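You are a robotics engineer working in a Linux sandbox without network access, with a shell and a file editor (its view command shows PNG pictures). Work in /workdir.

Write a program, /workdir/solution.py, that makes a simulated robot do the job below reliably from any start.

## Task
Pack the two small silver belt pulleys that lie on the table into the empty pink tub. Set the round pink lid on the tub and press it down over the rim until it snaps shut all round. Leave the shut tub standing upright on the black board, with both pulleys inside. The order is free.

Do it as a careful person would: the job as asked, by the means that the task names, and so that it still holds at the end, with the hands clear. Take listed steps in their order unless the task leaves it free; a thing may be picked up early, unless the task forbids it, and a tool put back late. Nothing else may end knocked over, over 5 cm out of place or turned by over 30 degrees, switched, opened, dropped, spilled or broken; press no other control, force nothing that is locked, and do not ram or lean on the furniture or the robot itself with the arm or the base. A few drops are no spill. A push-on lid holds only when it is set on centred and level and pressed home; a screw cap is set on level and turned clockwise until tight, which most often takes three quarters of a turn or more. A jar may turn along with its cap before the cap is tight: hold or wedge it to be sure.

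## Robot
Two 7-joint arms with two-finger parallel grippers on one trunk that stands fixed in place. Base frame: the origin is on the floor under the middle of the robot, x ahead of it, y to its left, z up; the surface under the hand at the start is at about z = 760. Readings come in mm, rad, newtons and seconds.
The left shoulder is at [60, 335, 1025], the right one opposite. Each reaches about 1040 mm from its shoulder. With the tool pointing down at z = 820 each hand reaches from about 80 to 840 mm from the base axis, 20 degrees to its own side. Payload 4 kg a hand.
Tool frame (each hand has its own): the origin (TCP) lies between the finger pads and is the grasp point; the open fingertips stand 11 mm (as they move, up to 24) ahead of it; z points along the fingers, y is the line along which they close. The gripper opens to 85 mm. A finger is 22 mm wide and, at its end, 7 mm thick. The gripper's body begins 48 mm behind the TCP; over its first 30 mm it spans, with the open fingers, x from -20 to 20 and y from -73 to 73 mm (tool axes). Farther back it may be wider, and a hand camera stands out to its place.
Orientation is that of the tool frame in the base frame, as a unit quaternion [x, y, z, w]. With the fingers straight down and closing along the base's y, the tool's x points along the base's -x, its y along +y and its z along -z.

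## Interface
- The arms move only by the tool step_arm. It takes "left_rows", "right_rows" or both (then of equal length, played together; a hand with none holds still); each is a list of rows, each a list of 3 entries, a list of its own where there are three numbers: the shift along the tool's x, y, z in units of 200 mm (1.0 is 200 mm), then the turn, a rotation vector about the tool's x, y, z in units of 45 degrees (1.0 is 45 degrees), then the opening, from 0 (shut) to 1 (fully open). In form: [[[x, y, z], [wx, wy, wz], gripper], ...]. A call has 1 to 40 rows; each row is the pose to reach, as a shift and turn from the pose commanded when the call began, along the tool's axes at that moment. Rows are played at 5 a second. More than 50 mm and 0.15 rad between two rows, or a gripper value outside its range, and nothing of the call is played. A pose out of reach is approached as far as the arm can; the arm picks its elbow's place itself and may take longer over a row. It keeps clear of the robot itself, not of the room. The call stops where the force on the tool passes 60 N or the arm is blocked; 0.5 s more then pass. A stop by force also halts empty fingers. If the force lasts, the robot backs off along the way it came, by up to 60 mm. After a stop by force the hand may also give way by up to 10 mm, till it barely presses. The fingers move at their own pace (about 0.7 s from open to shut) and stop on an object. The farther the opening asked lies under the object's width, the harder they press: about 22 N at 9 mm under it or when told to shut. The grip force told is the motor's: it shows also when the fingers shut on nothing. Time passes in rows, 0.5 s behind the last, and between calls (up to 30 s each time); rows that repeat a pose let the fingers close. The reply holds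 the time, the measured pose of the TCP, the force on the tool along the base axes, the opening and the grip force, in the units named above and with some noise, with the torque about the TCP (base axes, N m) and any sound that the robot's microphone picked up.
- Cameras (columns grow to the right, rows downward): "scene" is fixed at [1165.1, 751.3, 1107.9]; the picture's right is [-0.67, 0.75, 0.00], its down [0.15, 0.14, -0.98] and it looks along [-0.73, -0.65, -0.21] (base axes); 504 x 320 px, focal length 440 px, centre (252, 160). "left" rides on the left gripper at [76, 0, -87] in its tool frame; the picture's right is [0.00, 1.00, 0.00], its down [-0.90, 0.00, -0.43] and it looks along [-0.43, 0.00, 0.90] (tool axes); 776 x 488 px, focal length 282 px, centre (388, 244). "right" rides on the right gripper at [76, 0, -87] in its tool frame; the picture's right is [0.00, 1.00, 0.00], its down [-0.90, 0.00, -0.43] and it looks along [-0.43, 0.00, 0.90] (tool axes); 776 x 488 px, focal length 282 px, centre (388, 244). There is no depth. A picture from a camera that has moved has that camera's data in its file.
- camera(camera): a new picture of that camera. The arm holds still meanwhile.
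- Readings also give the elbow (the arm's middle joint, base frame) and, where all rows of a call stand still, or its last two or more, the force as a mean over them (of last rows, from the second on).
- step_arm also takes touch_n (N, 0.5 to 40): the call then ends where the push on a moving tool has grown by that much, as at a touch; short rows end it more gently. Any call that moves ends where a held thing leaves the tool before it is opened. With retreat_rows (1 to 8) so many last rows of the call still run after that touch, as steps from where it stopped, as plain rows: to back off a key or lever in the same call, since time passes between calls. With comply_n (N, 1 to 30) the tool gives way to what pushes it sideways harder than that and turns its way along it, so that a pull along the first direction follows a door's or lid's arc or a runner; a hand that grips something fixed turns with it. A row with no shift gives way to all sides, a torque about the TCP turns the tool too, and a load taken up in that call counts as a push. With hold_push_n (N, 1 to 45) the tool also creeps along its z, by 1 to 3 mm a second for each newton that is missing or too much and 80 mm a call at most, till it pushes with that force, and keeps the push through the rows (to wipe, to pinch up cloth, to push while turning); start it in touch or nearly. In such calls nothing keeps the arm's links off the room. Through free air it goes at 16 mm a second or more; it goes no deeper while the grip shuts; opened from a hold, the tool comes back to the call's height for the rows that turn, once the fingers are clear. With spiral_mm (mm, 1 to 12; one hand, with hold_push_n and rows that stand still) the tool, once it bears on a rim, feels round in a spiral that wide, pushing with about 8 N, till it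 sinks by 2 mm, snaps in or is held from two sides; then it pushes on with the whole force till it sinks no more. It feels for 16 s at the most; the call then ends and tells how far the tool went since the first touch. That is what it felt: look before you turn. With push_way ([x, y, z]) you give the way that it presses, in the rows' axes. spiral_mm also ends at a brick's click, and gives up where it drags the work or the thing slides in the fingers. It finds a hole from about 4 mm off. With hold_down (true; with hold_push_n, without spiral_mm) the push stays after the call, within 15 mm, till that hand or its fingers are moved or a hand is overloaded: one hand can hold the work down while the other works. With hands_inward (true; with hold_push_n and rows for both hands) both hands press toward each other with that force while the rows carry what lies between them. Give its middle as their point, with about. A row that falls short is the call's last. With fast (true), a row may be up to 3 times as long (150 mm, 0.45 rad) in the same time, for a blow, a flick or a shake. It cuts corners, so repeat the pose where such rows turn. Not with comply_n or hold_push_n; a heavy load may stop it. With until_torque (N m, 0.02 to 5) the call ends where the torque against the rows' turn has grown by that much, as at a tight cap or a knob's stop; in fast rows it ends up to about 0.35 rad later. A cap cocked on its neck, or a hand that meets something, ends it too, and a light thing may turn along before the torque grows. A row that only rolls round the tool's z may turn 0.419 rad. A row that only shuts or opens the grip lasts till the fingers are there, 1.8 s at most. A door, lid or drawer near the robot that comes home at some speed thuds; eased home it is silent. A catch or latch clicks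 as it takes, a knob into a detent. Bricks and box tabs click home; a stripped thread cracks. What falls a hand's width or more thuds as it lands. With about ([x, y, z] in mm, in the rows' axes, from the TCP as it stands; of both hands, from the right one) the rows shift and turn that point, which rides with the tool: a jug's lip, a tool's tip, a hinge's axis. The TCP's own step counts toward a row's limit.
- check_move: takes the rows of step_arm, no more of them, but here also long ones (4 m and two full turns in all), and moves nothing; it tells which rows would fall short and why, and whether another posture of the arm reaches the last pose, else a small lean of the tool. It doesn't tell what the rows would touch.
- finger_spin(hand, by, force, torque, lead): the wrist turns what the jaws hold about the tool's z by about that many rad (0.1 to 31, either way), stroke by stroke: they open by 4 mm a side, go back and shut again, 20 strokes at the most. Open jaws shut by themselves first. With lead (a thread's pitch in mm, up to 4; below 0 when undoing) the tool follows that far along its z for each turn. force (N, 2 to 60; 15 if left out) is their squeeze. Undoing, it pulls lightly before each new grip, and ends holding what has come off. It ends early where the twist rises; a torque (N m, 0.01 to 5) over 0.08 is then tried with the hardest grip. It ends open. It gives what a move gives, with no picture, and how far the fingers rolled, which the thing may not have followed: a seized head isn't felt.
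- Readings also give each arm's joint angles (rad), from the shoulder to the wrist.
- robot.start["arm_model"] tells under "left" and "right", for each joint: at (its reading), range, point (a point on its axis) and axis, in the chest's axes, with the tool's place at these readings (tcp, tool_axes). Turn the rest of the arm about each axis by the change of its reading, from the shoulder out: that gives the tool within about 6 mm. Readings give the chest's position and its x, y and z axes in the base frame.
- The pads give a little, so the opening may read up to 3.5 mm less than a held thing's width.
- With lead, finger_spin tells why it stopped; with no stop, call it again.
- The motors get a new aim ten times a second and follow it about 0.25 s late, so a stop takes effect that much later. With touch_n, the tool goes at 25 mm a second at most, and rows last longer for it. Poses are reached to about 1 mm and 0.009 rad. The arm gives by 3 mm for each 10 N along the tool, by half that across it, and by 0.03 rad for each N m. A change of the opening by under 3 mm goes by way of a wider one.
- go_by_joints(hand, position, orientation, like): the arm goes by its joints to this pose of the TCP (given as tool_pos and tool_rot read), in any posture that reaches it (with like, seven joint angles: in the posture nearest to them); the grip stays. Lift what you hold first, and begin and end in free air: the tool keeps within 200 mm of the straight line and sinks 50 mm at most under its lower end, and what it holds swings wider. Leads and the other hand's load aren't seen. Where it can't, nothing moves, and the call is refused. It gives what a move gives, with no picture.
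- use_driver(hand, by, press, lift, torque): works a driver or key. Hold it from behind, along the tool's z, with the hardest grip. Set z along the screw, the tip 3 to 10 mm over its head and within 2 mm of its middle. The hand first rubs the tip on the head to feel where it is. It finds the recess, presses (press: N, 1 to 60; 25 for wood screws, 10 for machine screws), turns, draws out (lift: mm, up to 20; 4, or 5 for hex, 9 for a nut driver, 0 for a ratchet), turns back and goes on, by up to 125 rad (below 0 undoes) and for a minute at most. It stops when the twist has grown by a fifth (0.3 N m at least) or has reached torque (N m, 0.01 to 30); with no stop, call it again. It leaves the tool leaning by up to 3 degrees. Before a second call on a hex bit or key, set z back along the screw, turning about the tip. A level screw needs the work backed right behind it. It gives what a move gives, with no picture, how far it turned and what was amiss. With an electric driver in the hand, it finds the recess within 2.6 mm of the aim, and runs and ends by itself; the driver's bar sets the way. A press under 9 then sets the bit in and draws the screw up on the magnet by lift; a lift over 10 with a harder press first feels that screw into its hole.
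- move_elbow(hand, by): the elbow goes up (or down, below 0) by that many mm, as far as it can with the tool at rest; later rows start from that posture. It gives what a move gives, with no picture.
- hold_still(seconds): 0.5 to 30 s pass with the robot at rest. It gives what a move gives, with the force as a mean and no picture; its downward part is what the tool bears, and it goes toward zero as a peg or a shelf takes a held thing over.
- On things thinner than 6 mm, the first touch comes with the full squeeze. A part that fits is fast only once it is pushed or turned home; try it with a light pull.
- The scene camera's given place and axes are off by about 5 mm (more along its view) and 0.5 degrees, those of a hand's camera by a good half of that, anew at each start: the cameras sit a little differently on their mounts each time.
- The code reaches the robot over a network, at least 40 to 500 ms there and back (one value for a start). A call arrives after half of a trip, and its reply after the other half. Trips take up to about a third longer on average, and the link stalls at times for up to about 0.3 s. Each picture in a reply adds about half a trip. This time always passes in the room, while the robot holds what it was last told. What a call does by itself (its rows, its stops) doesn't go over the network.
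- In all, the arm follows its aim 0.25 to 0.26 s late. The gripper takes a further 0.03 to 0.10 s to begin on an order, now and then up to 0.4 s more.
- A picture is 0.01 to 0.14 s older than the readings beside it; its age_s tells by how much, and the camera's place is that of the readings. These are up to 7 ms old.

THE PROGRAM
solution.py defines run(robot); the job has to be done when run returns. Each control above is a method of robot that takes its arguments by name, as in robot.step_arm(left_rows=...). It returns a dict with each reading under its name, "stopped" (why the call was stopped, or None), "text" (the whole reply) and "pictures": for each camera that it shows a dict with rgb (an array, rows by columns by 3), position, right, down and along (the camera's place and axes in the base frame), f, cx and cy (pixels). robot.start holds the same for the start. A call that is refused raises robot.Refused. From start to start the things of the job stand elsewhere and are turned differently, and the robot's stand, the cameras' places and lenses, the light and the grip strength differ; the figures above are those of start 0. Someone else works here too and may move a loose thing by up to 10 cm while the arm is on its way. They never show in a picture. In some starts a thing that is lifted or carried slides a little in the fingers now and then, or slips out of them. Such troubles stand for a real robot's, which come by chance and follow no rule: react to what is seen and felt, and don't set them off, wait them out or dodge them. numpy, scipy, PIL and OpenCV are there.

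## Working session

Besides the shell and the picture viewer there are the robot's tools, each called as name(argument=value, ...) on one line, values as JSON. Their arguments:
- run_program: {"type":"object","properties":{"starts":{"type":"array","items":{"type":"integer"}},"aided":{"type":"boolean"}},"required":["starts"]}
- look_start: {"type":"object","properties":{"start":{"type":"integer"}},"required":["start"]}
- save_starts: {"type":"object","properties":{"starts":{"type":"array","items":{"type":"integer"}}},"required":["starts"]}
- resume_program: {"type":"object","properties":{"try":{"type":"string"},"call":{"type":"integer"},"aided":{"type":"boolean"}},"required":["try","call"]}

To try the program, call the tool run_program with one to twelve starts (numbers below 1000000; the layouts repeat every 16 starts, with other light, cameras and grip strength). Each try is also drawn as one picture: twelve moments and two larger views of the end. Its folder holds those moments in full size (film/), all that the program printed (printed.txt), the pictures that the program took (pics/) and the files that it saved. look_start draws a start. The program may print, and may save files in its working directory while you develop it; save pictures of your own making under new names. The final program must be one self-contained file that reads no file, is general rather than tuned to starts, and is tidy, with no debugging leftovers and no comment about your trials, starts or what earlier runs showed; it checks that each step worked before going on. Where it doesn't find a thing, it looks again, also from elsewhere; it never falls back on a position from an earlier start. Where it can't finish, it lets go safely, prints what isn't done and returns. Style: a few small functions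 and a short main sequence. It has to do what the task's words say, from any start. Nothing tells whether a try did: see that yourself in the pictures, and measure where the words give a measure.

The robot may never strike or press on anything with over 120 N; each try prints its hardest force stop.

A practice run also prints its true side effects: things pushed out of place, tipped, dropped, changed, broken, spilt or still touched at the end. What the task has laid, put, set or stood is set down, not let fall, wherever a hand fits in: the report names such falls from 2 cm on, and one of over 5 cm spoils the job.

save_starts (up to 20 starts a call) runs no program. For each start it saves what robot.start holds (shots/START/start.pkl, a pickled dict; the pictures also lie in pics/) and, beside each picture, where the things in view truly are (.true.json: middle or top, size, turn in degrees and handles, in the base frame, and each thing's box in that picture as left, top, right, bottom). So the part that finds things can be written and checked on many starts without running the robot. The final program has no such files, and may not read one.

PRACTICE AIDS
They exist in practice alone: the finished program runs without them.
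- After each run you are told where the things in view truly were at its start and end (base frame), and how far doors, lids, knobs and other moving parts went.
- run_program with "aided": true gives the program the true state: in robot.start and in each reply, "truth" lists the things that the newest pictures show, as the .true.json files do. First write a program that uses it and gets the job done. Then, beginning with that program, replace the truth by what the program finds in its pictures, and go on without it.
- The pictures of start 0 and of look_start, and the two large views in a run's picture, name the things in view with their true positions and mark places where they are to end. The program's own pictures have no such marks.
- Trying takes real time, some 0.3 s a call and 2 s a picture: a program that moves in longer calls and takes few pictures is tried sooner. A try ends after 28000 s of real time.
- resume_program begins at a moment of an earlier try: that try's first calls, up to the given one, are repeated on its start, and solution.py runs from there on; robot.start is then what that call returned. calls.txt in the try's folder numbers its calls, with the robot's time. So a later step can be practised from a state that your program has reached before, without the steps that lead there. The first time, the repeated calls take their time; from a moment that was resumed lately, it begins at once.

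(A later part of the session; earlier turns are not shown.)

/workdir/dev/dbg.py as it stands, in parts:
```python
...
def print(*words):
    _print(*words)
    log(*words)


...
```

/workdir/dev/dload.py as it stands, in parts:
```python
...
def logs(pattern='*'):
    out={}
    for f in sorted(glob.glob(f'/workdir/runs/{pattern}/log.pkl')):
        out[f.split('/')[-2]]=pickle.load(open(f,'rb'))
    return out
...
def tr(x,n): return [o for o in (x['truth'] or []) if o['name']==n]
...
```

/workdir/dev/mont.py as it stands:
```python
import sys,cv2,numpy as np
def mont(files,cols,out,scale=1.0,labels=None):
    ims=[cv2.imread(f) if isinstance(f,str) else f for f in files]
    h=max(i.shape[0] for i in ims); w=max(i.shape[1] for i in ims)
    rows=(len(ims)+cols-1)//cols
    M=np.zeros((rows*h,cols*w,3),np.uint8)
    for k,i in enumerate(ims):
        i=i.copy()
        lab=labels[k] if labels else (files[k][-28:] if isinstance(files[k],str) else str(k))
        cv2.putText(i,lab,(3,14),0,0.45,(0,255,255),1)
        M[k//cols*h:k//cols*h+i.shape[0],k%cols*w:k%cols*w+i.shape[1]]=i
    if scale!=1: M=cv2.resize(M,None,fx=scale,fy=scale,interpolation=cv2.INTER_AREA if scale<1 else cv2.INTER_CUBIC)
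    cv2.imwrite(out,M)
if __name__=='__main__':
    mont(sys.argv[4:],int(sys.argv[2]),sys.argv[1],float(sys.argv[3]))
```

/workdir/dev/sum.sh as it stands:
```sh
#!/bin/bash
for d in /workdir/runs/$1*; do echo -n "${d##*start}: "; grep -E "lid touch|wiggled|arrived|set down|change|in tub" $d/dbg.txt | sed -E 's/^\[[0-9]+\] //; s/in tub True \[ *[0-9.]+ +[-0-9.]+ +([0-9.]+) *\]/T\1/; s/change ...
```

run_program(starts=[64,65,66,67,68,69,70,71,72,73,74,75], aided=true)

```text
start 64: the program ran to its end; ended at 247 s after 138 calls; force stops 0; side effects: none; picture: runs/032_start64/film.png
truly, at the start (base frame, mm): belt pulley middle [361.0, 9.0, 768.0], turned 162.0 degrees; pink tub middle [486.0, -5.0, 796.0], turned -159.0 degrees; belt pulley middle [366.0, 298.0, 768.0], turned -169.0 degrees; black board middle [784.0, 223.0, 768.0], turned -92.0 degrees; pink tub lid middle [480.0, -190.0, 765.0], turned -90.0 degrees; yellow sticky flag middle [685.0, 248.0, 777.0], turned 85.0 degrees; yellow sticky flag middle [749.0, 231.0, 779.0], turned 178.0 degrees; eraser middle [650.0, -220.0, 766.0], turned -110.0 degrees; white block middle [785.0, 456.0, 883.0]; cardboard box lid middle [811.0, 454.0, 874.0], turned to -0.0 degrees (shut 0.0, open 150.0); yellow sticky flag middle [724.0, -18.0, 760.0], turned 138.0 degrees; marker pen middle [660.0, -350.0, 769.0], turned -78.0 degrees
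truly, at the end (base frame, mm): pink tub middle [737.0, 156.0, 813.0], turned -158.0 degrees; black board middle [784.0, 223.0, 768.0], turned -92.0 degrees; sponge middle [670.0, -520.0, 776.0]; marker pen middle [660.0, -350.0, 769.0], turned -78.0 degrees; white block middle [785.0, 456.0, 883.0]; flux remover bottle middle [680.0, -680.0, 872.0], turned 110.0 degrees; cardboard box lid middle [811.0, 454.0, 874.0], turned to -0.0 degrees (shut 0.0, open 150.0); yellow sticky flag middle [685.0, 248.0, 777.0], turned 85.0 degrees; eraser middle [650.0, -220.0, 766.0], turned -110.0 degrees
truly, parts that move: cardboard box lid turns from 0 (shut) to 150 (open) degrees: -0 at the start, -0 to -0 on the way, -0 at the end

start 65: the program ran to its end; ended at 236 s after 131 calls; force stops 0; side effects: none; picture: runs/032_start65/film.png
truly, at the start (base frame, mm): belt pulley middle [513.0, 331.0, 768.0], turned 113.0 degrees; pink tub middle [562.0, 65.0, 796.0], turned -114.0 degrees; belt pulley middle [535.0, 221.0, 768.0], turned 17.0 degrees; black board middle [784.0, 173.0, 768.0], turned -92.0 degrees; pink tub lid middle [480.0, -240.0, 765.0], turned -90.0 degrees; eraser middle [650.0, -270.0, 766.0], turned -110.0 degrees; yellow sticky flag middle [685.0, 198.0, 777.0], turned 85.0 degrees; yellow sticky flag middle [724.0, -68.0, 760.0], turned 138.0 degrees
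truly, at the end (base frame, mm): pink tub middle [721.0, 109.0, 813.0], turned -112.0 degrees; black board middle [784.0, 173.0, 768.0], turned -92.0 degrees; marker pen middle [660.0, -400.0, 769.0], turned -78.0 degrees; white block middle [785.0, 406.0, 883.0]; eraser middle [650.0, -270.0, 766.0], turned -110.0 degrees; cardboard box lid middle [811.0, 404.0, 874.0], turned to -0.0 degrees (shut 0.0, open 150.0)
truly, parts that move: cardboard box lid turns from 0 (shut) to 150 (open) degrees: -0 at the start, -0 to -0 on the way, -0 at the end

start 66: the program ran to its end; ended at 234 s after 137 calls; force stops 0; side effects: none; picture: runs/032_start66/film.png
truly, at the start (base frame, mm): belt pulley middle [420.0, 357.0, 768.0], turned 93.0 degrees; pink tub middle [465.0, 23.0, 796.0], turned 75.0 degrees; belt pulley middle [547.0, -86.0, 768.0], turned 99.0 degrees; black board middle [734.0, 223.0, 768.0], turned -92.0 degrees; pink tub lid middle [430.0, -190.0, 765.0], turned -90.0 degrees; eraser middle [600.0, -220.0, 766.0], turned -110.0 degrees; yellow sticky flag middle [635.0, 248.0, 777.0], turned 85.0 degrees; marker pen middle [610.0, -350.0, 769.0], turned -78.0 degrees; yellow sticky flag middle [699.0, 231.0, 779.0], turned 178.0 degrees
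truly, at the end (base frame, mm): pink tub middle [706.0, 157.0, 813.0], turned 75.0 degrees; black board middle [734.0, 223.0, 768.0], turned -92.0 degrees; white block middle [735.0, 456.0, 883.0]; sponge middle [620.0, -520.0, 776.0]; marker pen middle [610.0, -350.0, 769.0], turned -78.0 degrees; flux remover bottle middle [630.0, -680.0, 872.0], turned 110.0 degrees; cardboard box lid middle [761.0, 454.0, 874.0], turned to -0.0 degrees (shut 0.0, open 150.0); yellow sticky flag middle [635.0, 248.0, 777.0], turned 85.0 degrees; eraser middle [600.0, -220.0, 766.0], turned -110.0 degrees; cardboard box middle [757.0, 455.0, 816.0], turned -93.0 degrees
truly, parts that move: cardboard box lid turns from 0 (shut) to 150 (open) degrees: -0 at the start, -0 to -0 on the way, -0 at the end

start 67: the program ran to its end; ended at 309 s after 172 calls; force stops 0; side effects: none; picture: runs/032_start67/film.png
truly, at the start (base frame, mm): belt pulley middle [344.0, 392.0, 768.0], turned 101.0 degrees; pink tub middle [580.0, -48.0, 796.0], turned -103.0 degrees; belt pulley middle [436.0, 309.0, 768.0], turned -22.0 degrees; black board middle [784.0, 224.0, 768.0], turned -92.0 degrees; yellow sticky flag middle [685.0, 248.0, 777.0], turned 85.0 degrees; yellow sticky flag middle [749.0, 231.0, 779.0], turned 178.0 degrees; pink tub lid middle [480.0, -190.0, 765.0], turned -90.0 degrees; white block middle [785.0, 456.0, 883.0]; cardboard box lid middle [811.0, 455.0, 874.0], turned to -0.0 degrees (shut 0.0, open 150.0)
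truly, at the end (base frame, mm): pink tub middle [723.0, 158.0, 813.0], turned -104.0 degrees; black board middle [784.0, 223.0, 768.0], turned -92.0 degrees; sponge middle [670.0, -520.0, 776.0]; marker pen middle [660.0, -350.0, 769.0], turned -78.0 degrees; flux remover bottle trigger middle [690.0, -709.0, 940.0], turned to -0.0 degrees (shut 0.0, open 20.0); white block middle [785.0, 456.0, 883.0]; flux remover bottle middle [680.0, -680.0, 872.0], turned 110.0 degrees; cardboard box lid middle [811.0, 455.0, 874.0], turned to -0.0 degrees (shut 0.0, open 150.0); eraser middle [650.0, -220.0, 766.0], turned -110.0 degrees; yellow sticky flag middle [685.0, 248.0, 777.0], turned 85.0 degrees
truly, parts that move: cardboard box lid turns from 0 (shut) to 150 (open) degrees: -0 at the start, -0 to -0 on the way, -0 at the end; flux remover bottle trigger turns from 0 (shut) to 20 (open) degrees: -0 at the start, -0 to -0 on the way, -0 at the end
pack_pulley: the pictures of the tub do not agree

start 68: the program ran to its end; ended at 287 s after 135 calls; force stops 0; side effects: none; picture: runs/032_start68/film.png
truly, at the start (base frame, mm): belt pulley middle [489.0, 76.0, 768.0], turned -46.0 degrees; pink tub middle [416.0, -25.0, 796.0], turned 104.0 degrees; belt pulley middle [534.0, 290.0, 768.0], turned 175.0 degrees; black board middle [785.0, 225.0, 768.0], turned 178.0 degrees; pink tub lid middle [530.0, -190.0, 765.0], turned -90.0 degrees; yellow sticky flag middle [793.0, 260.0, 779.0], turned 89.0 degrees; yellow sticky flag middle [809.0, 324.0, 777.0], turned -4.0 degrees; white block middle [835.0, 456.0, 883.0]
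truly, at the end (base frame, mm): pink tub middle [720.0, 225.0, 813.0], turned 112.0 degrees; black board middle [785.0, 225.0, 768.0], turned 178.0 degrees; pink tub lid middle [720.0, 225.0, 848.0], turned -90.0 degrees; marker pen middle [710.0, -350.0, 769.0], turned -78.0 degrees
truly, parts that move: flux remover bottle trigger turns from 0 (shut) to 20 (open) degrees: -0 at the start, -0 to -0 on the way, -0 at the end; cardboard box lid turns from 0 (shut) to 150 (open) degrees: -0 at the start, -0 to -0 on the way, -0 at the end

start 69: the program ran to its end; ended at 229 s after 132 calls; force stops 0; side effects: none; picture: runs/032_start69/film.png
truly, at the start (base frame, mm): belt pulley middle [410.0, 244.0, 768.0], turned -27.0 degrees; pink tub middle [486.0, -103.0, 796.0], turned -3.0 degrees; belt pulley middle [332.0, 196.0, 768.0], turned -91.0 degrees; black board middle [660.0, 217.0, 768.0], turned 9.0 degrees; pink tub lid middle [430.0, -190.0, 765.0], turned -90.0 degrees; yellow sticky flag middle [661.0, 181.0, 779.0], turned -81.0 degrees; white block middle [735.0, 456.0, 883.0]; yellow sticky flag middle [655.0, 115.0, 777.0], turned -174.0 degrees; eraser middle [600.0, -220.0, 766.0], turned -110.0 degrees; cardboard box lid middle [761.0, 454.0, 874.0], turned to -0.0 degrees (shut 0.0, open 150.0); cardboard box middle [757.0, 455.0, 816.0], turned -93.0 degrees; marker pen middle [610.0, -350.0, 769.0], turned -78.0 degrees
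truly, at the end (base frame, mm): pink tub middle [640.0, 278.0, 813.0], turned -1.0 degrees; black board middle [660.0, 217.0, 768.0], turned 9.0 degrees; pink tub lid middle [640.0, 278.0, 848.0], turned -114.0 degrees; sponge middle [620.0, -520.0, 776.0]; white block middle [735.0, 456.0, 883.0]; marker pen middle [610.0, -350.0, 769.0], turned -78.0 degrees; flux remover bottle middle [630.0, -680.0, 872.0], turned 110.0 degrees; cardboard box lid middle [761.0, 454.0, 874.0], turned to -0.0 degrees (shut 0.0, open 150.0); eraser middle [600.0, -220.0, 766.0], turned -110.0 degrees; cardboard box middle [757.0, 455.0, 816.0], turned -93.0 degrees
truly, parts that move: cardboard box lid turns from 0 (shut) to 150 (open) degrees: -0 at the start, -0 to -0 on the way, -0 at the end

start 70: the program ran to its end; ended at 279 s after 130 calls; force stops 0; side effects: none; picture: runs/032_start70/film.png
truly, at the start (base frame, mm): belt pulley middle [546.0, 117.0, 768.0], turned -112.0 degrees; pink tub middle [467.0, 55.0, 796.0], turned 101.0 degrees; belt pulley middle [379.0, -120.0, 768.0], turned 115.0 degrees; black board middle [784.0, 224.0, 768.0], turned -92.0 degrees; pink tub lid middle [480.0, -190.0, 765.0], turned -90.0 degrees; eraser middle [650.0, -220.0, 766.0], turned -110.0 degrees; marker pen middle [660.0, -350.0, 769.0], turned -78.0 degrees
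truly, at the end (base frame, mm): pink tub middle [729.0, 159.0, 813.0], turned 109.0 degrees; black board middle [784.0, 224.0, 768.0], turned -92.0 degrees; sponge middle [670.0, -520.0, 776.0]; marker pen middle [660.0, -350.0, 769.0], turned -78.0 degrees; white block middle [785.0, 456.0, 883.0]; cardboard box lid middle [811.0, 455.0, 874.0], turned to -0.0 degrees (shut 0.0, open 150.0); yellow sticky flag middle [685.0, 248.0, 777.0], turned 85.0 degrees; eraser middle [650.0, -220.0, 766.0], turned -110.0 degrees
truly, parts that move: cardboard box lid turns from 0 (shut) to 150 (open) degrees: -0 at the start, -0 to -0 on the way, -0 at the end

start 71: the program ran to its end; ended at 270 s after 126 calls; force stops 0; side effects: none; picture: runs/032_start71/film.png
truly, at the start (base frame, mm): belt pulley middle [601.0, 36.0, 768.0], turned -129.0 degrees; pink tub middle [591.0, -31.0, 796.0], turned 75.0 degrees; belt pulley middle [447.0, 297.0, 768.0], turned -60.0 degrees; black board middle [834.0, 224.0, 768.0], turned -92.0 degrees; pink tub lid middle [530.0, -190.0, 765.0], turned -90.0 degrees; yellow sticky flag middle [735.0, 248.0, 777.0], turned 85.0 degrees; yellow sticky flag middle [799.0, 231.0, 779.0], turned 178.0 degrees; eraser middle [700.0, -220.0, 766.0], turned -110.0 degrees; white block middle [835.0, 456.0, 883.0]
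truly, at the end (base frame, mm): pink tub middle [739.0, 159.0, 813.0], turned 76.0 degrees; black board middle [834.0, 223.0, 768.0], turned -92.0 degrees; marker pen middle [710.0, -350.0, 769.0], turned -78.0 degrees; sponge middle [720.0, -520.0, 776.0]; flux remover bottle trigger middle [740.0, -709.0, 940.0], turned to -0.0 degrees (shut 0.0, open 20.0)
truly, parts that move: flux remover bottle trigger turns from 0 (shut) to 20 (open) degrees: -0 at the start, -0 to -0 on the way, -0 at the end; cardboard box lid turns from 0 (shut) to 150 (open) degrees: -0 at the start, -0 to -0 on the way, -0 at the end

start 72: the program ran to its end; ended at 324 s after 169 calls; force stops 0; side effects: none; picture: runs/032_start72/film.png
truly, at the start (base frame, mm): belt pulley middle [434.0, 186.0, 768.0], turned 148.0 degrees; pink tub middle [590.0, 142.0, 796.0], turned 134.0 degrees; belt pulley middle [578.0, 305.0, 768.0], turned 151.0 degrees; black board middle [834.0, 273.0, 768.0], turned -92.0 degrees; pink tub lid middle [530.0, -140.0, 765.0], turned -90.0 degrees; yellow sticky flag middle [735.0, 298.0, 777.0], turned 85.0 degrees; yellow sticky flag middle [799.0, 281.0, 779.0], turned 178.0 degrees
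truly, at the end (base frame, mm): pink tub middle [747.0, 206.0, 813.0], turned 137.0 degrees; black board middle [834.0, 273.0, 768.0], turned -92.0 degrees; sponge middle [720.0, -470.0, 776.0]; marker pen middle [710.0, -300.0, 769.0], turned -78.0 degrees
truly, parts that move: cardboard box lid turns from 0 (shut) to 150 (open) degrees: -0 at the start, -0 to -0 on the way, -0 at the end
pack_pulley: the pictures of the tub do not agree

start 73: the program ran to its end; ended at 244 s after 129 calls; force stops 0; side effects: none; picture: runs/032_start73/film.png
truly, at the start (base frame, mm): belt pulley middle [620.0, 66.0, 768.0], turned 146.0 degrees; pink tub middle [467.0, 50.0, 796.0], turned -175.0 degrees; belt pulley middle [620.0, 7.0, 768.0], turned 124.0 degrees; black board middle [834.0, 224.0, 768.0], turned -92.0 degrees; pink tub lid middle [530.0, -190.0, 765.0], turned -90.0 degrees; yellow sticky flag middle [735.0, 248.0, 777.0], turned 85.0 degrees; eraser middle [700.0, -220.0, 766.0], turned -110.0 degrees; yellow sticky flag middle [799.0, 231.0, 779.0], turned 178.0 degrees; white block middle [835.0, 456.0, 883.0]
truly, at the end (base frame, mm): pink tub middle [758.0, 338.0, 813.0], turned -173.0 degrees; black board middle [834.0, 224.0, 768.0], turned -92.0 degrees; pink tub lid middle [758.0, 338.0, 848.0], turned -89.0 degrees; marker pen middle [710.0, -350.0, 769.0], turned -78.0 degrees; sponge middle [720.0, -520.0, 776.0]
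truly, parts that move: cardboard box lid turns from 0 (shut) to 150 (open) degrees: -0 at the start, -0 to -0 on the way, -0 at the end

start 74: the program ran to its end; ended at 226 s after 128 calls; force stops 0; side effects: none; picture: runs/032_start74/film.png
truly, at the start (base frame, mm): belt pulley middle [364.0, 218.0, 768.0], turned 59.0 degrees; pink tub middle [368.0, 44.0, 796.0], turned 73.0 degrees; belt pulley middle [552.0, -4.0, 768.0], turned 174.0 degrees; black board middle [734.0, 273.0, 768.0], turned -92.0 degrees; pink tub lid middle [430.0, -140.0, 765.0], turned -90.0 degrees; eraser middle [600.0, -170.0, 766.0], turned -110.0 degrees; yellow sticky flag middle [635.0, 298.0, 777.0], turned 85.0 degrees; marker pen middle [610.0, -300.0, 769.0], turned -78.0 degrees; yellow sticky flag middle [699.0, 281.0, 779.0], turned 178.0 degrees
truly, at the end (base frame, mm): black board middle [734.0, 273.0, 768.0], turned -92.0 degrees; flux remover bottle middle [630.0, -630.0, 872.0], turned 110.0 degrees; sponge middle [620.0, -470.0, 776.0]; white block middle [735.0, 506.0, 883.0]; marker pen middle [610.0, -300.0, 769.0], turned -78.0 degrees; yellow sticky flag middle [635.0, 298.0, 777.0], turned 85.0 degrees; cardboard box lid middle [761.0, 504.0, 874.0], turned to -0.0 degrees (shut 0.0, open 150.0); yellow sticky flag middle [699.0, 281.0, 779.0], turned 178.0 degrees; pink tub lid middle [709.0, 204.0, 848.0], turned -89.0 degrees; cardboard box middle [757.0, 505.0, 816.0], turned -93.0 degrees; eraser middle [600.0, -170.0, 766.0], turned -110.0 degrees
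truly, parts that move: cardboard box lid turns from 0 (shut) to 150 (open) degrees: -0 at the start, -0 to -0 on the way, -0 at the end

start 75: the program ran to its end; ended at 284 s after 147 calls; force stops 0; side effects: none; picture: runs/032_start75/film.png
truly, at the start (base frame, mm): belt pulley middle [421.0, 167.0, 768.0], turned -39.0 degrees; pink tub middle [616.0, -319.0, 796.0], turned -179.0 degrees; belt pulley middle [463.0, 281.0, 768.0], turned 0.0 degrees; black board middle [776.0, 156.0, 768.0], turned -91.0 degrees; pink tub lid middle [530.0, -240.0, 765.0], turned -90.0 degrees; eraser middle [700.0, -270.0, 766.0], turned -110.0 degrees; marker pen middle [710.0, -400.0, 769.0], turned -78.0 degrees; yellow sticky flag middle [677.0, 178.0, 777.0], turned 86.0 degrees; yellow sticky flag middle [741.0, 163.0, 779.0], turned 179.0 degrees
truly, at the end (base frame, mm): pink tub middle [711.0, 88.0, 813.0], turned -179.0 degrees; black board middle [776.0, 156.0, 768.0], turned -91.0 degrees; marker pen middle [710.0, -400.0, 769.0], turned -78.0 degrees; sponge middle [720.0, -570.0, 776.0]
truly, parts that move: cardboard box lid turns from 0 (shut) to 150 (open) degrees: -0 at the start, -0 to -0 on the way, -0 at the end
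```

```bash
cd /workdir; dev/sum.sh 032; cat runs/032_start67/dbg.txt | head -8; cat dev/dload.py; cat dev/show.py; cat dev/t10.py | head -40
```

```text
64: T815.1 c811 T815.4 c201 L [ 0.2 0.6 67.5] S 777.80 
65: T815.7 c807 T816.2 c491 L [ 0.1 -0. 67.1] S 777.10 
66: T816.4 c860 T816. c554 L [-0.4 0.3 67.1] S 777.40 
67: S 760.60 T816. c637 T816. c450 L [ 0.6 -0.3 67.5] S 777.40 
68: T815.4 c873 T815.8 c300 L [-0.2 0.3 72.3] wiggled [-0.2 1.1 67.7] S 777.50 
69: T815.8 c1570 T815.6 c240 L [-0.4 0.2 67.4] S 777.70 
70: T815.4 c992 T816.2 c302 L [-0.5 -0.8 70.4] wiggled [ 0. -0.2 67.3] S 784.70 
71: T815.7 c1263 T816.1 c433 L [ 0.3 0.5 67.5] S 777.60 
72: T815.4 c859 T815.7 c517 S 760.50 L [-0.3 -0.4 67. ] S 778.00 
73: T815.6 c1241 T816.3 c804 L [-0.5 0.4 66.3] S 777.30 
74: T815.9 c839 T815.9 c515 L [ 0.7 0. 67.1] S 777.70 
75: S 760.60 T815.8 c723 T815.7 c529 L [-0. 0.7 66.7] S 776.90 
[7] pack_pulley: the pictures of the tub do not agree
[16] between fingers [-0.5 -0.4  0.   0.   0. ] 0.88
[16] set down True 760.60
[25] in tub True [465.7  -1.6 816. ]
[26] change 637
[26] done: first pulley packed
[32] in tub True [475.5  -0.5 816. ]
[33] change 450
import pickle,glob,json,numpy as np,cv2
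def load():
    out={}
    for f in sorted(glob.glob('/workdir/runs/*/data*.pkl')):
        out[f.split('/')[-2]]=pickle.load(open(f,'rb'))
    return out
def shots():
    out=[]
    for d in sorted(glob.glob('/workdir/shots/*'),key=lambda s:int(s.split('/')[-1])):
        s=pickle.load(open(d+'/start.pkl','rb'))
        for side in ('left','right'):
            tr={}
            for c in ('left','right','scene'):
                for o in json.load(open(f'{d}/pics/000_{c}.true.json'))['things']: tr[(o['name'],tuple(o['centre']))]=o
            out.append(dict(tag='start'+d.split('/')[-1],side=side,pic=s['pictures'][side],pos=np.array(s[side+'_tool_pos']),rot=s[side+'_tool_rot'],width=85.,truth=list(tr.values())))
    return out
def logs(pattern='*'):
    out={}
    for f in sorted(glob.glob(f'/workdir/runs/{pattern}/log.pkl')):
        out[f.split('/')[-2]]=pickle.load(open(f,'rb'))
    return out
def mk(x,V=None,mount='own'):
    import vis
    from scipy.spatial.transform import Rotation
    return (V or vis.View)(x['pic'],x['pos'],Rotation.from_quat(x['rot']),x['width'],x.get('mount') if isinstance(mount,str) else mount)
def tr(x,n): return [o for o in (x['truth'] or []) if o['name']==n]
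def everything():
    D=load(); D['shots']=shots(); D.update(logs()); out=[]; 
    for k,d in D.items():
        seen=set()
        for i,x in enumerate(d):
            if not x.get('truth'): continue
            key=(x['tag'],x['side'],tuple(np.round(x['pos']/15)),str([o['centre'] for o in x['truth'] if o['name'] in('belt pulley','pink tub','pink tub lid')]))
            if key in seen: continue
            seen.add(key); out.append((k,i,x))
    return out
import sys,pickle; sys.path.insert(0,'/workdir/dev')
from mont import mont
L=pickle.load(open(f'/workdir/runs/{sys.argv[1]}/log.pkl','rb'))
sel=range(len(L)) if len(sys.argv)<3 else eval(sys.argv[2])
sc=float(sys.argv[3]) if len(sys.argv)>3 else 0.36
mont([L[i]['pic']['rgb'][...,::-1].copy() for i in sel],int(2.2/sc),'/workdir/dev/m1.png',sc,[f"{i} {L[i]['side'][0]} {L[i]['tag']} {L[i]['pos'].round()}" for i in sel])
import sys; sys.path.insert(0,'dev')
from dload import *; from vis import *; from mont import mont
np.set_printoptions(precision=1,suppress=True,linewidth=200)
for k,L in logs(sys.argv[1]).items():
    for i in range(2,len(L)-2):
        if all(x['tag'].startswith('calibrated') for x in L[i:i+3]):
            X=L[i-1:i+3]; T=[tr(x,'pink tub')[0]['centre'][:2] for x in X]
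            V=[mk(x) for x in X]; shape=TUB
            p=fit(V[0],shape,np.r_[T[0],760,0,0])[0]
            m=calibrate(V,shape,p)
            print(k,i,X[0]['side'][0],m,'truth',T[0],'moved' if np.ptp(T,axis=0).max()>1 else '')
            if len(sys.argv)>2:
              ims=[]
              for v,x,t in zip(V,X,T):
                q,a=fit(v,shape,np.r_[t,760,0,0]); px=edge_pixels(v,shape,q,3)[0]; g=miss(v,px,shape,q)
                print('    ',t,q[:2]-t,round(a,2),len(px),'rms %.2f'%np.sqrt(np.mean(np.minimum(g**2,1))),x['pic'].get('age_s'))
                im=cv2.resize(x['pic']['rgb'][...,::-1],None,fx=2,fy=2,interpolation=cv2.INTER_CUBIC)
                for u,e in zip(px,g): cv2.circle(im,tuple(np.int32(u*2+1)),1,(0,255,0) if abs(e)<0.5 else (255,255,0),-1)
                c=np.int32(px.mean(0)*2); ims.append(im[max(c[1]-170,0):c[1]+170,c[0]-170:c[0]+170])
              if X[0]['side'][0]==sys.argv[2]: mont(ims,4,'dev/m1.png',1,['']*4)
```

```bash
cd /workdir; python - <<'E'
import sys; sys.path.insert(0,'dev')
from dload import *; from vis import *
np.set_printoptions(precision=1,suppress=True,linewidth=200)
for s in (67,72):
    L=logs(f'032_start{s}')[f'032_start{s}']
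    for i,x in enumerate(L[:14]):
        print(s,i,x['tag'][:40],x['pos'],[o['centre'] for o in tr(x,'pink tub')])
E
cat runs/032_start70/dbg.txt | tail -12
```

```text
67 0 search/pack_pulley/attempt [ 491.8 -151.3 1097.5] [[580.0, -48.0, 796.0]]
67 1 search/pack_pulley/attempt [ 491.3  202.1 1099.2] [[580.0, -48.0, 796.0]]
67 2 close_in/close_in_on_tub/calibrated/hand [553.6 -47.2 961.5] [[580.0, -48.0, 796.0]]
67 3 calibrated/hand_for/pack_pulley/attempt [508.8 -48.3 868.3] [[638.0, -81.0, 796.0]]
67 4 calibrated/hand_for/pack_pulley/attempt [582.1 -45.9 883.7] [[638.0, -81.0, 796.0]]
67 5 calibrated/hand_for/pack_pulley/attempt [580.2 -47.8 885.5] [[638.0, -81.0, 796.0]]
67 6 calibrated/hand_for/pack_pulley/attempt [581.6 -46.8 884.8] [[638.0, -81.0, 796.0]]
67 7 search/pack_pulley/attempt [ 473.2 -134.9 1100.8] [[638.0, -81.0, 796.0]]
67 8 search/search_tub/pack_pulley/attempt [ 472.9  218.7 1097.8] [[638.0, -81.0, 796.0]]
67 9 close_in/close_in_on_tub/calibrated/hand [612.3 -81.8 959. ] [[638.0, -81.0, 796.0]]
67 10 calibrated/hand_for/pack_pulley/attempt [570.5 -83.2 868.5] [[638.0, -81.0, 796.0]]
67 11 calibrated/hand_for/pack_pulley/attempt [641.9 -81.1 885.8] [[638.0, -81.0, 796.0]]
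67 12 calibrated/hand_for/pack_pulley/attempt [642.4 -82.6 885.5] [[638.0, -81.0, 796.0]]
67 13 calibrated/hand_for/pack_pulley/attempt [643.1 -82.  885. ] [[638.0, -81.0, 796.0]]
72 0 search/pack_pulley/attempt [ 491.9 -150.6 1099.8] [[590.0, 142.0, 796.0]]
72 1 close_in/close_in_on_tub/calibrated/hand [554.4 141.3 960.1] [[590.0, 142.0, 796.0]]
72 2 calibrated/hand_for/pack_pulley/attempt [517.3 139.3 869.6] [[551.0, 222.0, 796.0]]
72 3 calibrated/hand_for/pack_pulley/attempt [590.  140.1 884.9] [[551.0, 222.0, 796.0]]
72 4 calibrated/hand_for/pack_pulley/attempt [589.6 138.  885.1] [[551.0, 222.0, 796.0]]
72 5 calibrated/hand_for/pack_pulley/attempt [589.7 139.4 885.4] [[551.0, 222.0, 796.0]]
72 6 search/pack_pulley/attempt [ 470.3 -134.1 1101. ] [[551.0, 222.0, 796.0]]
72 7 close_in/close_in_on_tub/calibrated/hand [512.7 221.5 961.3] [[551.0, 222.0, 796.0]]
72 8 calibrated/hand_for/pack_pulley/attempt [479.4 218.  869.8] [[551.0, 222.0, 796.0]]
72 9 calibrated/hand_for/pack_pulley/attempt [552.7 220.  883.6] [[551.0, 222.0, 796.0]]
72 10 calibrated/hand_for/pack_pulley/attempt [550.2 218.8 885. ] [[551.0, 222.0, 796.0]]
72 11 calibrated/hand_for/pack_pulley/attempt [550.8 218.2 884.1] [[551.0, 222.0, 796.0]]
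72 12 close_in/close_in_on_tub/look_into_tub/p [485.  221.9 885.8] [[551.0, 222.0, 796.0]]
72 13 close_in/close_in_on_tub/look_into_tub/p [490.7 223.8 884.5] [[551.0, 222.0, 796.0]]
[23] snap True [ 1.1  0.3 66.1]
[23] done: lid set on
[25] press touch 0.40
[25] pressed -1.20
[25]    left t=219 [468.7  55.8 861.6] 55.50 stopped in row 1 (left hand): the held thing left the tool; the commanded pose is now the  []
[25] press touch 0.50
[25] pressed -1.40
[25]    left t=232 [468.6  54.6 864. ] 55.80 stopped in row 1 (left hand): the held thing left the tool; the commanded pose is now the  []
[25] done: lid pressed home
[29] between fingers [0.1 0.5 0.  0.  0. ] 1.00
[29] set down True 784.70
[30] done: tub stood on the board
```

run_program(starts=[76,77,78,79,80,81,82,83,84,85,86,87], aided=true)

```text
start 76: the program ran to its end; ended at 302 s after 153 calls; force stops 0; side effects: none; picture: runs/033_start76/film.png
truly, at the start (base frame, mm): belt pulley middle [494.0, 206.0, 768.0], turned -68.0 degrees; pink tub middle [618.0, -206.0, 796.0], turned -178.0 degrees; belt pulley middle [640.0, -84.0, 768.0], turned -136.0 degrees; black board middle [834.0, 223.0, 768.0], turned -92.0 degrees; pink tub lid middle [530.0, -190.0, 765.0], turned -90.0 degrees; eraser middle [700.0, -220.0, 766.0], turned -110.0 degrees; marker pen middle [710.0, -350.0, 769.0], turned -78.0 degrees
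truly, at the end (base frame, mm): pink tub middle [732.0, 154.0, 813.0], turned -179.0 degrees; black board middle [834.0, 223.0, 768.0], turned -92.0 degrees; marker pen middle [710.0, -350.0, 769.0], turned -78.0 degrees; sponge middle [720.0, -520.0, 776.0]
truly, parts that move: cardboard box lid turns from 0 (shut) to 150 (open) degrees: -0 at the start, -0 to -0 on the way, -0 at the end
pack_pulley: the fingers have not closed on the thing

start 77: the program ran to its end; ended at 312 s after 161 calls; force stops 0; side effects: none; picture: runs/033_start77/film.png
truly, at the start (base frame, mm): belt pulley middle [336.0, 314.0, 768.0], turned -34.0 degrees; pink tub middle [458.0, 174.0, 796.0], turned 178.0 degrees; belt pulley middle [380.0, 76.0, 768.0], turned 39.0 degrees; black board middle [734.0, 273.0, 768.0], turned -92.0 degrees; white block middle [735.0, 506.0, 883.0]; cardboard box lid middle [761.0, 504.0, 874.0], turned to -0.0 degrees (shut 0.0, open 150.0); yellow sticky flag middle [635.0, 298.0, 777.0], turned 85.0 degrees; yellow sticky flag middle [699.0, 281.0, 779.0], turned 178.0 degrees; cardboard box middle [757.0, 505.0, 816.0], turned -93.0 degrees; pink tub lid middle [430.0, -140.0, 765.0], turned -90.0 degrees
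truly, at the end (base frame, mm): pink tub middle [699.0, 206.0, 813.0], turned 178.0 degrees; black board middle [734.0, 273.0, 768.0], turned -92.0 degrees; flux remover bottle middle [630.0, -630.0, 872.0], turned 110.0 degrees; sponge middle [620.0, -470.0, 776.0]; white block middle [735.0, 506.0, 883.0]; marker pen middle [610.0, -300.0, 769.0], turned -78.0 degrees; yellow sticky flag middle [635.0, 298.0, 777.0], turned 85.0 degrees; cardboard box lid middle [761.0, 504.0, 874.0], turned to -0.0 degrees (shut 0.0, open 150.0); pink tub lid middle [699.0, 206.0, 848.0], turned -90.0 degrees; yellow sticky flag middle [699.0, 281.0, 779.0], turned 178.0 degrees; cardboard box middle [757.0, 505.0, 816.0], turned -93.0 degrees; eraser middle [600.0, -170.0, 766.0], turned -110.0 degrees; circuit board middle [740.0, -440.0, 767.0], turned -84.0 degrees
truly, parts that move: cardboard box lid turns from 0 (shut) to 150 (open) degrees: -0 at the start, -0 to -0 on the way, -0 at the end
  SLIP left [377.1  76.1 886.4] -> [397.9 173.8 882.8] 9.2
the load slipped out of the fingers
pack_pulley: the pulley is not in the tub

start 78: the program ran to its end; ended at 242 s after 141 calls; force stops 0; side effects: none; picture: runs/033_start78/film.png
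truly, at the start (base frame, mm): belt pulley middle [457.0, 431.0, 768.0], turned -158.0 degrees; pink tub middle [460.0, -45.0, 796.0], turned -57.0 degrees; belt pulley middle [603.0, -28.0, 768.0], turned 43.0 degrees; black board middle [834.0, 224.0, 768.0], turned -92.0 degrees; pink tub lid middle [530.0, -190.0, 765.0], turned -90.0 degrees; yellow sticky flag middle [735.0, 248.0, 777.0], turned 85.0 degrees; eraser middle [700.0, -220.0, 766.0], turned -110.0 degrees; yellow sticky flag middle [799.0, 231.0, 779.0], turned 178.0 degrees; yellow sticky flag middle [774.0, -18.0, 760.0], turned 138.0 degrees
truly, at the end (base frame, mm): pink tub middle [736.0, 161.0, 813.0], turned -46.0 degrees; black board middle [834.0, 223.0, 768.0], turned -92.0 degrees; marker pen middle [710.0, -350.0, 769.0], turned -78.0 degrees; sponge middle [720.0, -520.0, 776.0]
truly, parts that move: cardboard box lid turns from 0 (shut) to 150 (open) degrees: -0 at the start, -0 to -0 on the way, -0 at the end

start 79: the program ran to its end; ended at 233 s after 130 calls; force stops 0; side effects: none; picture: runs/033_start79/film.png
truly, at the start (base frame, mm): belt pulley middle [505.0, -95.0, 768.0], turned 73.0 degrees; pink tub middle [557.0, 4.0, 796.0], turned -75.0 degrees; belt pulley middle [428.0, 229.0, 768.0], turned 170.0 degrees; black board middle [784.0, 173.0, 768.0], turned -92.0 degrees; yellow sticky flag middle [685.0, 198.0, 777.0], turned 85.0 degrees; white block middle [785.0, 406.0, 883.0]; yellow sticky flag middle [749.0, 181.0, 779.0], turned 178.0 degrees; cardboard box lid middle [811.0, 404.0, 874.0], turned to -0.0 degrees (shut 0.0, open 150.0); pink tub lid middle [480.0, -240.0, 765.0], turned -90.0 degrees;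 cardboard box middle [807.0, 405.0, 816.0], turned -93.0 degrees
truly, at the end (base frame, mm): pink tub middle [721.0, 109.0, 813.0], turned -73.0 degrees; black board middle [784.0, 173.0, 768.0], turned -92.0 degrees; marker pen middle [660.0, -400.0, 769.0], turned -78.0 degrees; white block middle [785.0, 406.0, 883.0]; eraser middle [650.0, -270.0, 766.0], turned -110.0 degrees; cardboard box lid middle [811.0, 404.0, 874.0], turned to -0.0 degrees (shut 0.0, open 150.0)
truly, parts that move: cardboard box lid turns from 0 (shut) to 150 (open) degrees: -0 at the start, -0 to -0 on the way, -0 at the end; control box power switch turns from -9 (shut) to 9 (open) degrees: 9 at the start, 9 to 9 on the way, 9 at the end

start 80: the program ran to its end; ended at 304 s after 148 calls; force stops 0; side effects: none; picture: runs/033_start80/film.png
truly, at the start (base frame, mm): belt pulley middle [361.0, 9.0, 768.0], turned 162.0 degrees; pink tub middle [486.0, -5.0, 796.0], turned -159.0 degrees; belt pulley middle [366.0, 298.0, 768.0], turned -169.0 degrees; black board middle [784.0, 223.0, 768.0], turned -92.0 degrees; pink tub lid middle [480.0, -190.0, 765.0], turned -90.0 degrees; yellow sticky flag middle [685.0, 248.0, 777.0], turned 85.0 degrees; eraser middle [650.0, -220.0, 766.0], turned -110.0 degrees; white block middle [785.0, 456.0, 883.0]; yellow sticky flag middle [749.0, 231.0, 779.0], turned 178.0 degrees; yellow sticky flag middle [724.0, -18.0, 760.0], turned 138.0 degrees; cardboard box lid middle [811.0, 454.0, 874.0], turned to -0.0 degrees (shut 0.0, open 150.0)
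truly, at the end (base frame, mm): pink tub middle [724.0, 157.0, 813.0], turned -160.0 degrees; black board middle [784.0, 223.0, 768.0], turned -92.0 degrees; white block middle [785.0, 456.0, 883.0]; cardboard box lid middle [811.0, 454.0, 874.0], turned to -0.0 degrees (shut 0.0, open 150.0); eraser middle [650.0, -220.0, 766.0], turned -110.0 degrees; yellow sticky flag middle [685.0, 248.0, 777.0], turned 85.0 degrees
truly, parts that move: cardboard box lid turns from 0 (shut) to 150 (open) degrees: -0 at the start, -0 to -0 on the way, -0 at the end
pack_pulley: the pictures of the tub do not agree

start 81: the program ran to its end; ended at 291 s after 146 calls; force stops 0; side effects: none; picture: runs/033_start81/film.png
truly, at the start (base frame, mm): belt pulley middle [513.0, 331.0, 768.0], turned 113.0 degrees; pink tub middle [562.0, 65.0, 796.0], turned -114.0 degrees; belt pulley middle [535.0, 221.0, 768.0], turned 17.0 degrees; black board middle [784.0, 173.0, 768.0], turned -92.0 degrees; pink tub lid middle [480.0, -240.0, 765.0], turned -90.0 degrees
truly, at the end (base frame, mm): pink tub middle [723.0, 109.0, 813.0], turned -114.0 degrees; black board middle [784.0, 173.0, 768.0], turned -92.0 degrees; marker pen middle [660.0, -400.0, 769.0], turned -78.0 degrees; sponge middle [670.0, -570.0, 776.0]; white block middle [785.0, 406.0, 883.0]; eraser middle [650.0, -270.0, 766.0], turned -110.0 degrees; cardboard box lid middle [811.0, 404.0, 874.0], turned to -0.0 degrees (shut 0.0, open 150.0); flux remover bottle middle [680.0, -730.0, 872.0], turned 110.0 degrees
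truly, parts that move: cardboard box lid turns from 0 (shut) to 150 (open) degrees: -0 at the start, -0 to -0 on the way, -0 at the end
pack_pulley: the pictures of the tub do not agree

start 82: the program ran to its end; ended at 267 s after 128 calls; force stops 0; side effects: none; picture: runs/033_start82/film.png
truly, at the start (base frame, mm): belt pulley middle [420.0, 357.0, 768.0], turned 93.0 degrees; pink tub middle [465.0, 23.0, 796.0], turned 75.0 degrees; belt pulley middle [547.0, -86.0, 768.0], turned 99.0 degrees; black board middle [734.0, 223.0, 768.0], turned -92.0 degrees; pink tub lid middle [430.0, -190.0, 765.0], turned -90.0 degrees; eraser middle [600.0, -220.0, 766.0], turned -110.0 degrees; yellow sticky flag middle [674.0, -18.0, 760.0], turned 138.0 degrees; marker pen middle [610.0, -350.0, 769.0], turned -78.0 degrees; yellow sticky flag middle [635.0, 248.0, 777.0], turned 85.0 degrees; small screwdriver middle [713.0, -94.0, 767.0], turned -53.0 degrees
truly, at the end (base frame, mm): pink tub middle [710.0, 157.0, 813.0], turned 75.0 degrees; black board middle [734.0, 223.0, 768.0], turned -92.0 degrees; white block middle [735.0, 456.0, 883.0]; sponge middle [620.0, -520.0, 776.0]; marker pen middle [610.0, -350.0, 769.0], turned -78.0 degrees; flux remover bottle middle [630.0, -680.0, 872.0], turned 110.0 degrees; cardboard box lid middle [761.0, 454.0, 874.0], turned to -0.0 degrees (shut 0.0, open 150.0); yellow sticky flag middle [635.0, 248.0, 777.0], turned 85.0 degrees; eraser middle [600.0, -220.0, 766.0], turned -110.0 degrees; cardboard box middle [757.0, 455.0, 816.0], turned -93.0 degrees
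truly, parts that move: cardboard box lid turns from 0 (shut) to 150 (open) degrees: -0 at the start, -0 to -0 on the way, -0 at the end

start 83: the program ran to its end; ended at 249 s after 130 calls; force stops 0; side effects: none; picture: runs/033_start83/film.png
truly, at the start (base frame, mm): belt pulley middle [344.0, 392.0, 768.0], turned 101.0 degrees; pink tub middle [580.0, -48.0, 796.0], turned -103.0 degrees; belt pulley middle [436.0, 309.0, 768.0], turned -22.0 degrees; black board middle [784.0, 223.0, 768.0], turned -92.0 degrees; pink tub lid middle [480.0, -190.0, 765.0], turned -90.0 degrees; yellow sticky flag middle [685.0, 248.0, 777.0], turned 85.0 degrees; eraser middle [650.0, -220.0, 766.0], turned -110.0 degrees
truly, at the end (base frame, mm): pink tub middle [734.0, 159.0, 813.0], turned -110.0 degrees; black board middle [784.0, 223.0, 768.0], turned -92.0 degrees; sponge middle [670.0, -520.0, 776.0]; marker pen middle [660.0, -350.0, 769.0], turned -78.0 degrees; flux remover bottle trigger middle [690.0, -709.0, 940.0], turned to -0.0 degrees (shut 0.0, open 20.0); white block middle [785.0, 456.0, 883.0]; flux remover bottle middle [680.0, -680.0, 872.0], turned 110.0 degrees; cardboard box lid middle [811.0, 454.0, 874.0], turned to -0.0 degrees (shut 0.0, open 150.0); yellow sticky flag middle [685.0, 248.0, 777.0], turned 85.0 degrees; eraser middle [650.0, -220.0, 766.0], turned -110.0 degrees
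truly, parts that move: cardboard box lid turns from 0 (shut) to 150 (open) degrees: -0 at the start, -0 to -0 on the way, -0 at the end; flux remover bottle trigger turns from 0 (shut) to 20 (open) degrees: -0 at the start, -0 to -0 on the way, -0 at the end

start 84: the program ran to its end; ended at 298 s after 149 calls; force stops 0; side effects: none; picture: runs/033_start84/film.png
truly, at the start (base frame, mm): belt pulley middle [489.0, 76.0, 768.0], turned -46.0 degrees; pink tub middle [416.0, -25.0, 796.0], turned 104.0 degrees; belt pulley middle [534.0, 290.0, 768.0], turned 175.0 degrees; black board middle [785.0, 225.0, 768.0], turned 178.0 degrees; pink tub lid middle [530.0, -190.0, 765.0], turned -90.0 degrees; yellow sticky flag middle [793.0, 260.0, 779.0], turned 89.0 degrees; yellow sticky flag middle [809.0, 324.0, 777.0], turned -4.0 degrees; white block middle [835.0, 456.0, 883.0]; eraser middle [700.0, -220.0, 766.0], turned -110.0 degrees
truly, at the end (base frame, mm): pink tub middle [711.0, 225.0, 813.0], turned 106.0 degrees; black board middle [785.0, 225.0, 768.0], turned 178.0 degrees; pink tub lid middle [711.0, 225.0, 848.0], turned -90.0 degrees
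truly, parts that move: cardboard box lid turns from 0 (shut) to 150 (open) degrees: -0 at the start, -0 to -0 on the way, -0 at the end
pack_pulley: the pictures of the tub do not agree

start 85: the program ran to its end; ended at 269 s after 146 calls; force stops 0; side effects: none; picture: runs/033_start85/film.png
truly, at the start (base frame, mm): belt pulley middle [410.0, 244.0, 768.0], turned -27.0 degrees; pink tub middle [486.0, -103.0, 796.0], turned -3.0 degrees; belt pulley middle [332.0, 196.0, 768.0], turned -91.0 degrees; black board middle [660.0, 217.0, 768.0], turned 9.0 degrees; yellow sticky flag middle [661.0, 181.0, 779.0], turned -81.0 degrees; yellow sticky flag middle [655.0, 115.0, 777.0], turned -174.0 degrees; pink tub lid middle [430.0, -190.0, 765.0], turned -90.0 degrees; eraser middle [600.0, -220.0, 766.0], turned -110.0 degrees; yellow sticky flag middle [674.0, -18.0, 760.0], turned 138.0 degrees
truly, at the end (base frame, mm): pink tub middle [610.0, 268.0, 813.0], turned 4.0 degrees; black board middle [660.0, 217.0, 768.0], turned 9.0 degrees; pink tub lid middle [610.0, 268.0, 848.0], turned -101.0 degrees; white block middle [735.0, 456.0, 883.0]; sponge middle [620.0, -520.0, 776.0]; marker pen middle [610.0, -350.0, 769.0], turned -78.0 degrees; flux remover bottle middle [630.0, -680.0, 872.0], turned 110.0 degrees; cardboard box lid middle [761.0, 454.0, 874.0], turned to -0.0 degrees (shut 0.0, open 150.0); eraser middle [600.0, -220.0, 766.0], turned -110.0 degrees; cardboard box middle [757.0, 455.0, 816.0], turned -93.0 degrees
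truly, parts that move: cardboard box lid turns from 0 (shut) to 150 (open) degrees: -0 at the start, -0 to -0 on the way, -0 at the end
stand_on_board: something is under the tub

start 86: the program ran to its end; ended at 268 s after 136 calls; force stops 0; side effects: none; picture: runs/033_start86/film.png
truly, at the start (base frame, mm): belt pulley middle [546.0, 117.0, 768.0], turned -112.0 degrees; pink tub middle [467.0, 55.0, 796.0], turned 101.0 degrees; belt pulley middle [379.0, -120.0, 768.0], turned 115.0 degrees; black board middle [784.0, 223.0, 768.0], turned -92.0 degrees; pink tub lid middle [480.0, -190.0, 765.0], turned -90.0 degrees; yellow sticky flag middle [685.0, 248.0, 777.0], turned 85.0 degrees; eraser middle [650.0, -220.0, 766.0], turned -110.0 degrees
truly, at the end (base frame, mm): pink tub middle [736.0, 156.0, 813.0], turned 108.0 degrees; black board middle [784.0, 223.0, 768.0], turned -92.0 degrees; marker pen middle [660.0, -350.0, 769.0], turned -78.0 degrees; sponge middle [670.0, -520.0, 776.0]; white block middle [785.0, 456.0, 883.0]; flux remover bottle middle [680.0, -680.0, 872.0], turned 110.0 degrees; cardboard box lid middle [811.0, 454.0, 874.0], turned to -0.0 degrees (shut 0.0, open 150.0); yellow sticky flag middle [685.0, 248.0, 777.0], turned 85.0 degrees; eraser middle [650.0, -220.0, 766.0], turned -110.0 degrees
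truly, parts that move: cardboard box lid turns from 0 (shut) to 150 (open) degrees: -0 at the start, -0 to -0 on the way, -0 at the end; flux remover bottle trigger turns from 0 (shut) to 20 (open) degrees: -0 at the start, -0 to -0 on the way, -0 at the end

start 87: the program ran to its end; ended at 274 s after 146 calls; force stops 0; side effects: none; picture: runs/033_start87/film.png
truly, at the start (base frame, mm): belt pulley middle [601.0, 36.0, 768.0], turned -129.0 degrees; pink tub middle [591.0, -31.0, 796.0], turned 75.0 degrees; belt pulley middle [447.0, 297.0, 768.0], turned -61.0 degrees; black board middle [834.0, 223.0, 768.0], turned -92.0 degrees; pink tub lid middle [530.0, -190.0, 765.0], turned -90.0 degrees; eraser middle [700.0, -220.0, 766.0], turned -110.0 degrees
truly, at the end (base frame, mm): pink tub middle [736.0, 152.0, 813.0], turned 76.0 degrees; black board middle [834.0, 223.0, 768.0], turned -92.0 degrees; marker pen middle [710.0, -350.0, 769.0], turned -78.0 degrees; sponge middle [720.0, -520.0, 776.0]
truly, parts that move: cardboard box lid turns from 0 (shut) to 150 (open) degrees: -0 at the start, -0 to -0 on the way, -0 at the end
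pack_pulley: the fingers have not closed on the thing
```

```bash
cd /workdir; dev/sum.sh 033; grep -c "snap True" runs/033*/dbg.txt | tr '\n' ' '
```

```text
76: T815.6 c903 S 760.50 T815.5 c340 L [ 0.4 0.5 67. ] S 777.40 
77: c0 T815.3 c585 T815.7 c556 L [ 0.3 0.9 68. ] S 777.60 
78: T815.5 c543 T816. c405 L [-0.1 0.1 72.1] wiggled [-0.1 0.5 67.5] S 777.70 
79: T815.9 c1016 T815.7 c505 L [ 0. 0.8 67. ] S 778.00 
80: T816.8 c697 T815.6 c421 L [-0.4 -0. 67.1] S 777.70 
81: T815.7 c541 T815.2 c702 L [-0.5 0.3 70.2] wiggled [-0.8 0.9 66.1] S 776.90 
82: T815.7 c821 T815.4 c696 L [-0.3 0.6 68.2] S 777.80 
83: T815.8 c479 T815.5 c450 L [ 0.9 0.2 71.3] wiggled [ 0.2 0. 67.4] S 776.80 
84: T816. c671 T815.4 c358 L [-0.6 0.5 71.6] wiggled [-0.8 0.5 67.2] S 777.70 
85: T815.7 c879 T815.6 c679 L [-0.1 -0.8 70.9] wiggled [-0.1 -0.8 67.2] S 792.90 S 777.50 
86: T816.3 c702 T816.2 c511 L [-0.2 0.7 71.3] wiggled [ 0.5 0.6 67.9] S 778.10 
87: T815.5 c657 T816. c582 L [ 0.8 0.3 66.9] S 777.70 
runs/033_start76/dbg.txt:1 runs/033_start77/dbg.txt:1 runs/033_start78/dbg.txt:1 runs/033_start79/dbg.txt:1 runs/033_start80/dbg.txt:1 runs/033_start81/dbg.txt:1 runs/033_start82/dbg.txt:1 runs/033_start83/dbg.txt:1 runs/033_start84/dbg.txt:1 runs/033_start85/dbg.txt:1 runs/033_start86/dbg.txt:1 runs/033_start87/dbg.txt:1 
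```

```bash
cd /workdir; tail -12 runs/033_start85/dbg.txt | cut -c1-200; tail -42 runs/033_start85/calls.txt | cut -c1-220; python dev/show.py 033_start85 "range(len(L)-9,len(L))" 0.45
```

```text
[25] pressed -0.80
[25]    right t=186 [ 487.  -103.2  855.7] 56.30 stopped in row 1 (right hand): the held thing left the tool; the commanded pose is now the []
[25] press touch 0.30
[25] pressed -1.00
[25]    right t=197 [ 488.2 -101.6  856.7] 55.90 stopped in row 1 (right hand): the held thing left the tool; the commanded pose is now the []
[25] done: lid pressed home
[29] between fingers [-0.1  0.2  0.   0.   0. ] 1.00
[29] set down True 792.90
[29] stand_on_board: something is under the tub
[33] between fingers [0.7 0.1 0.  0.  0. ] 1.00
[33] set down True 777.50
[34] done: tub stood on the board
105 196.6 s step_arm
106 197.4 s step_arm
107 198.2 s step_arm
108 200.4 s step_arm
109 200.4 s camera
110 203.3 s step_arm
111 205.9 s step_arm
112 206.0 s camera
113 209.7 s step_arm
114 209.8 s camera
115 212.3 s step_arm
116 216.0 s step_arm
117 216.1 s camera
118 217.9 s step_arm
119 218.7 s step_arm
120 221.6 s step_arm
121 222.9 s step_arm
122 225.7 s step_arm
123 227.3 s step_arm
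124 228.3 s step_arm
125 229.2 s step_arm
126 232.8 s step_arm
127 235.8 s step_arm
128 235.9 s camera
129 238.9 s step_arm
130 241.9 s step_arm
131 241.9 s camera
132 245.0 s step_arm
133 245.1 s camera
134 246.8 s step_arm
135 250.7 s step_arm
136 250.8 s camera
137 253.3 s step_arm
138 254.8 s step_arm
139 257.4 s step_arm
140 259.6 s step_arm
141 261.3 s step_arm
142 262.5 s step_arm
143 263.4 s step_arm
144 263.5 s camera
145 267.0 s step_arm
146 268.5 s step_arm
```

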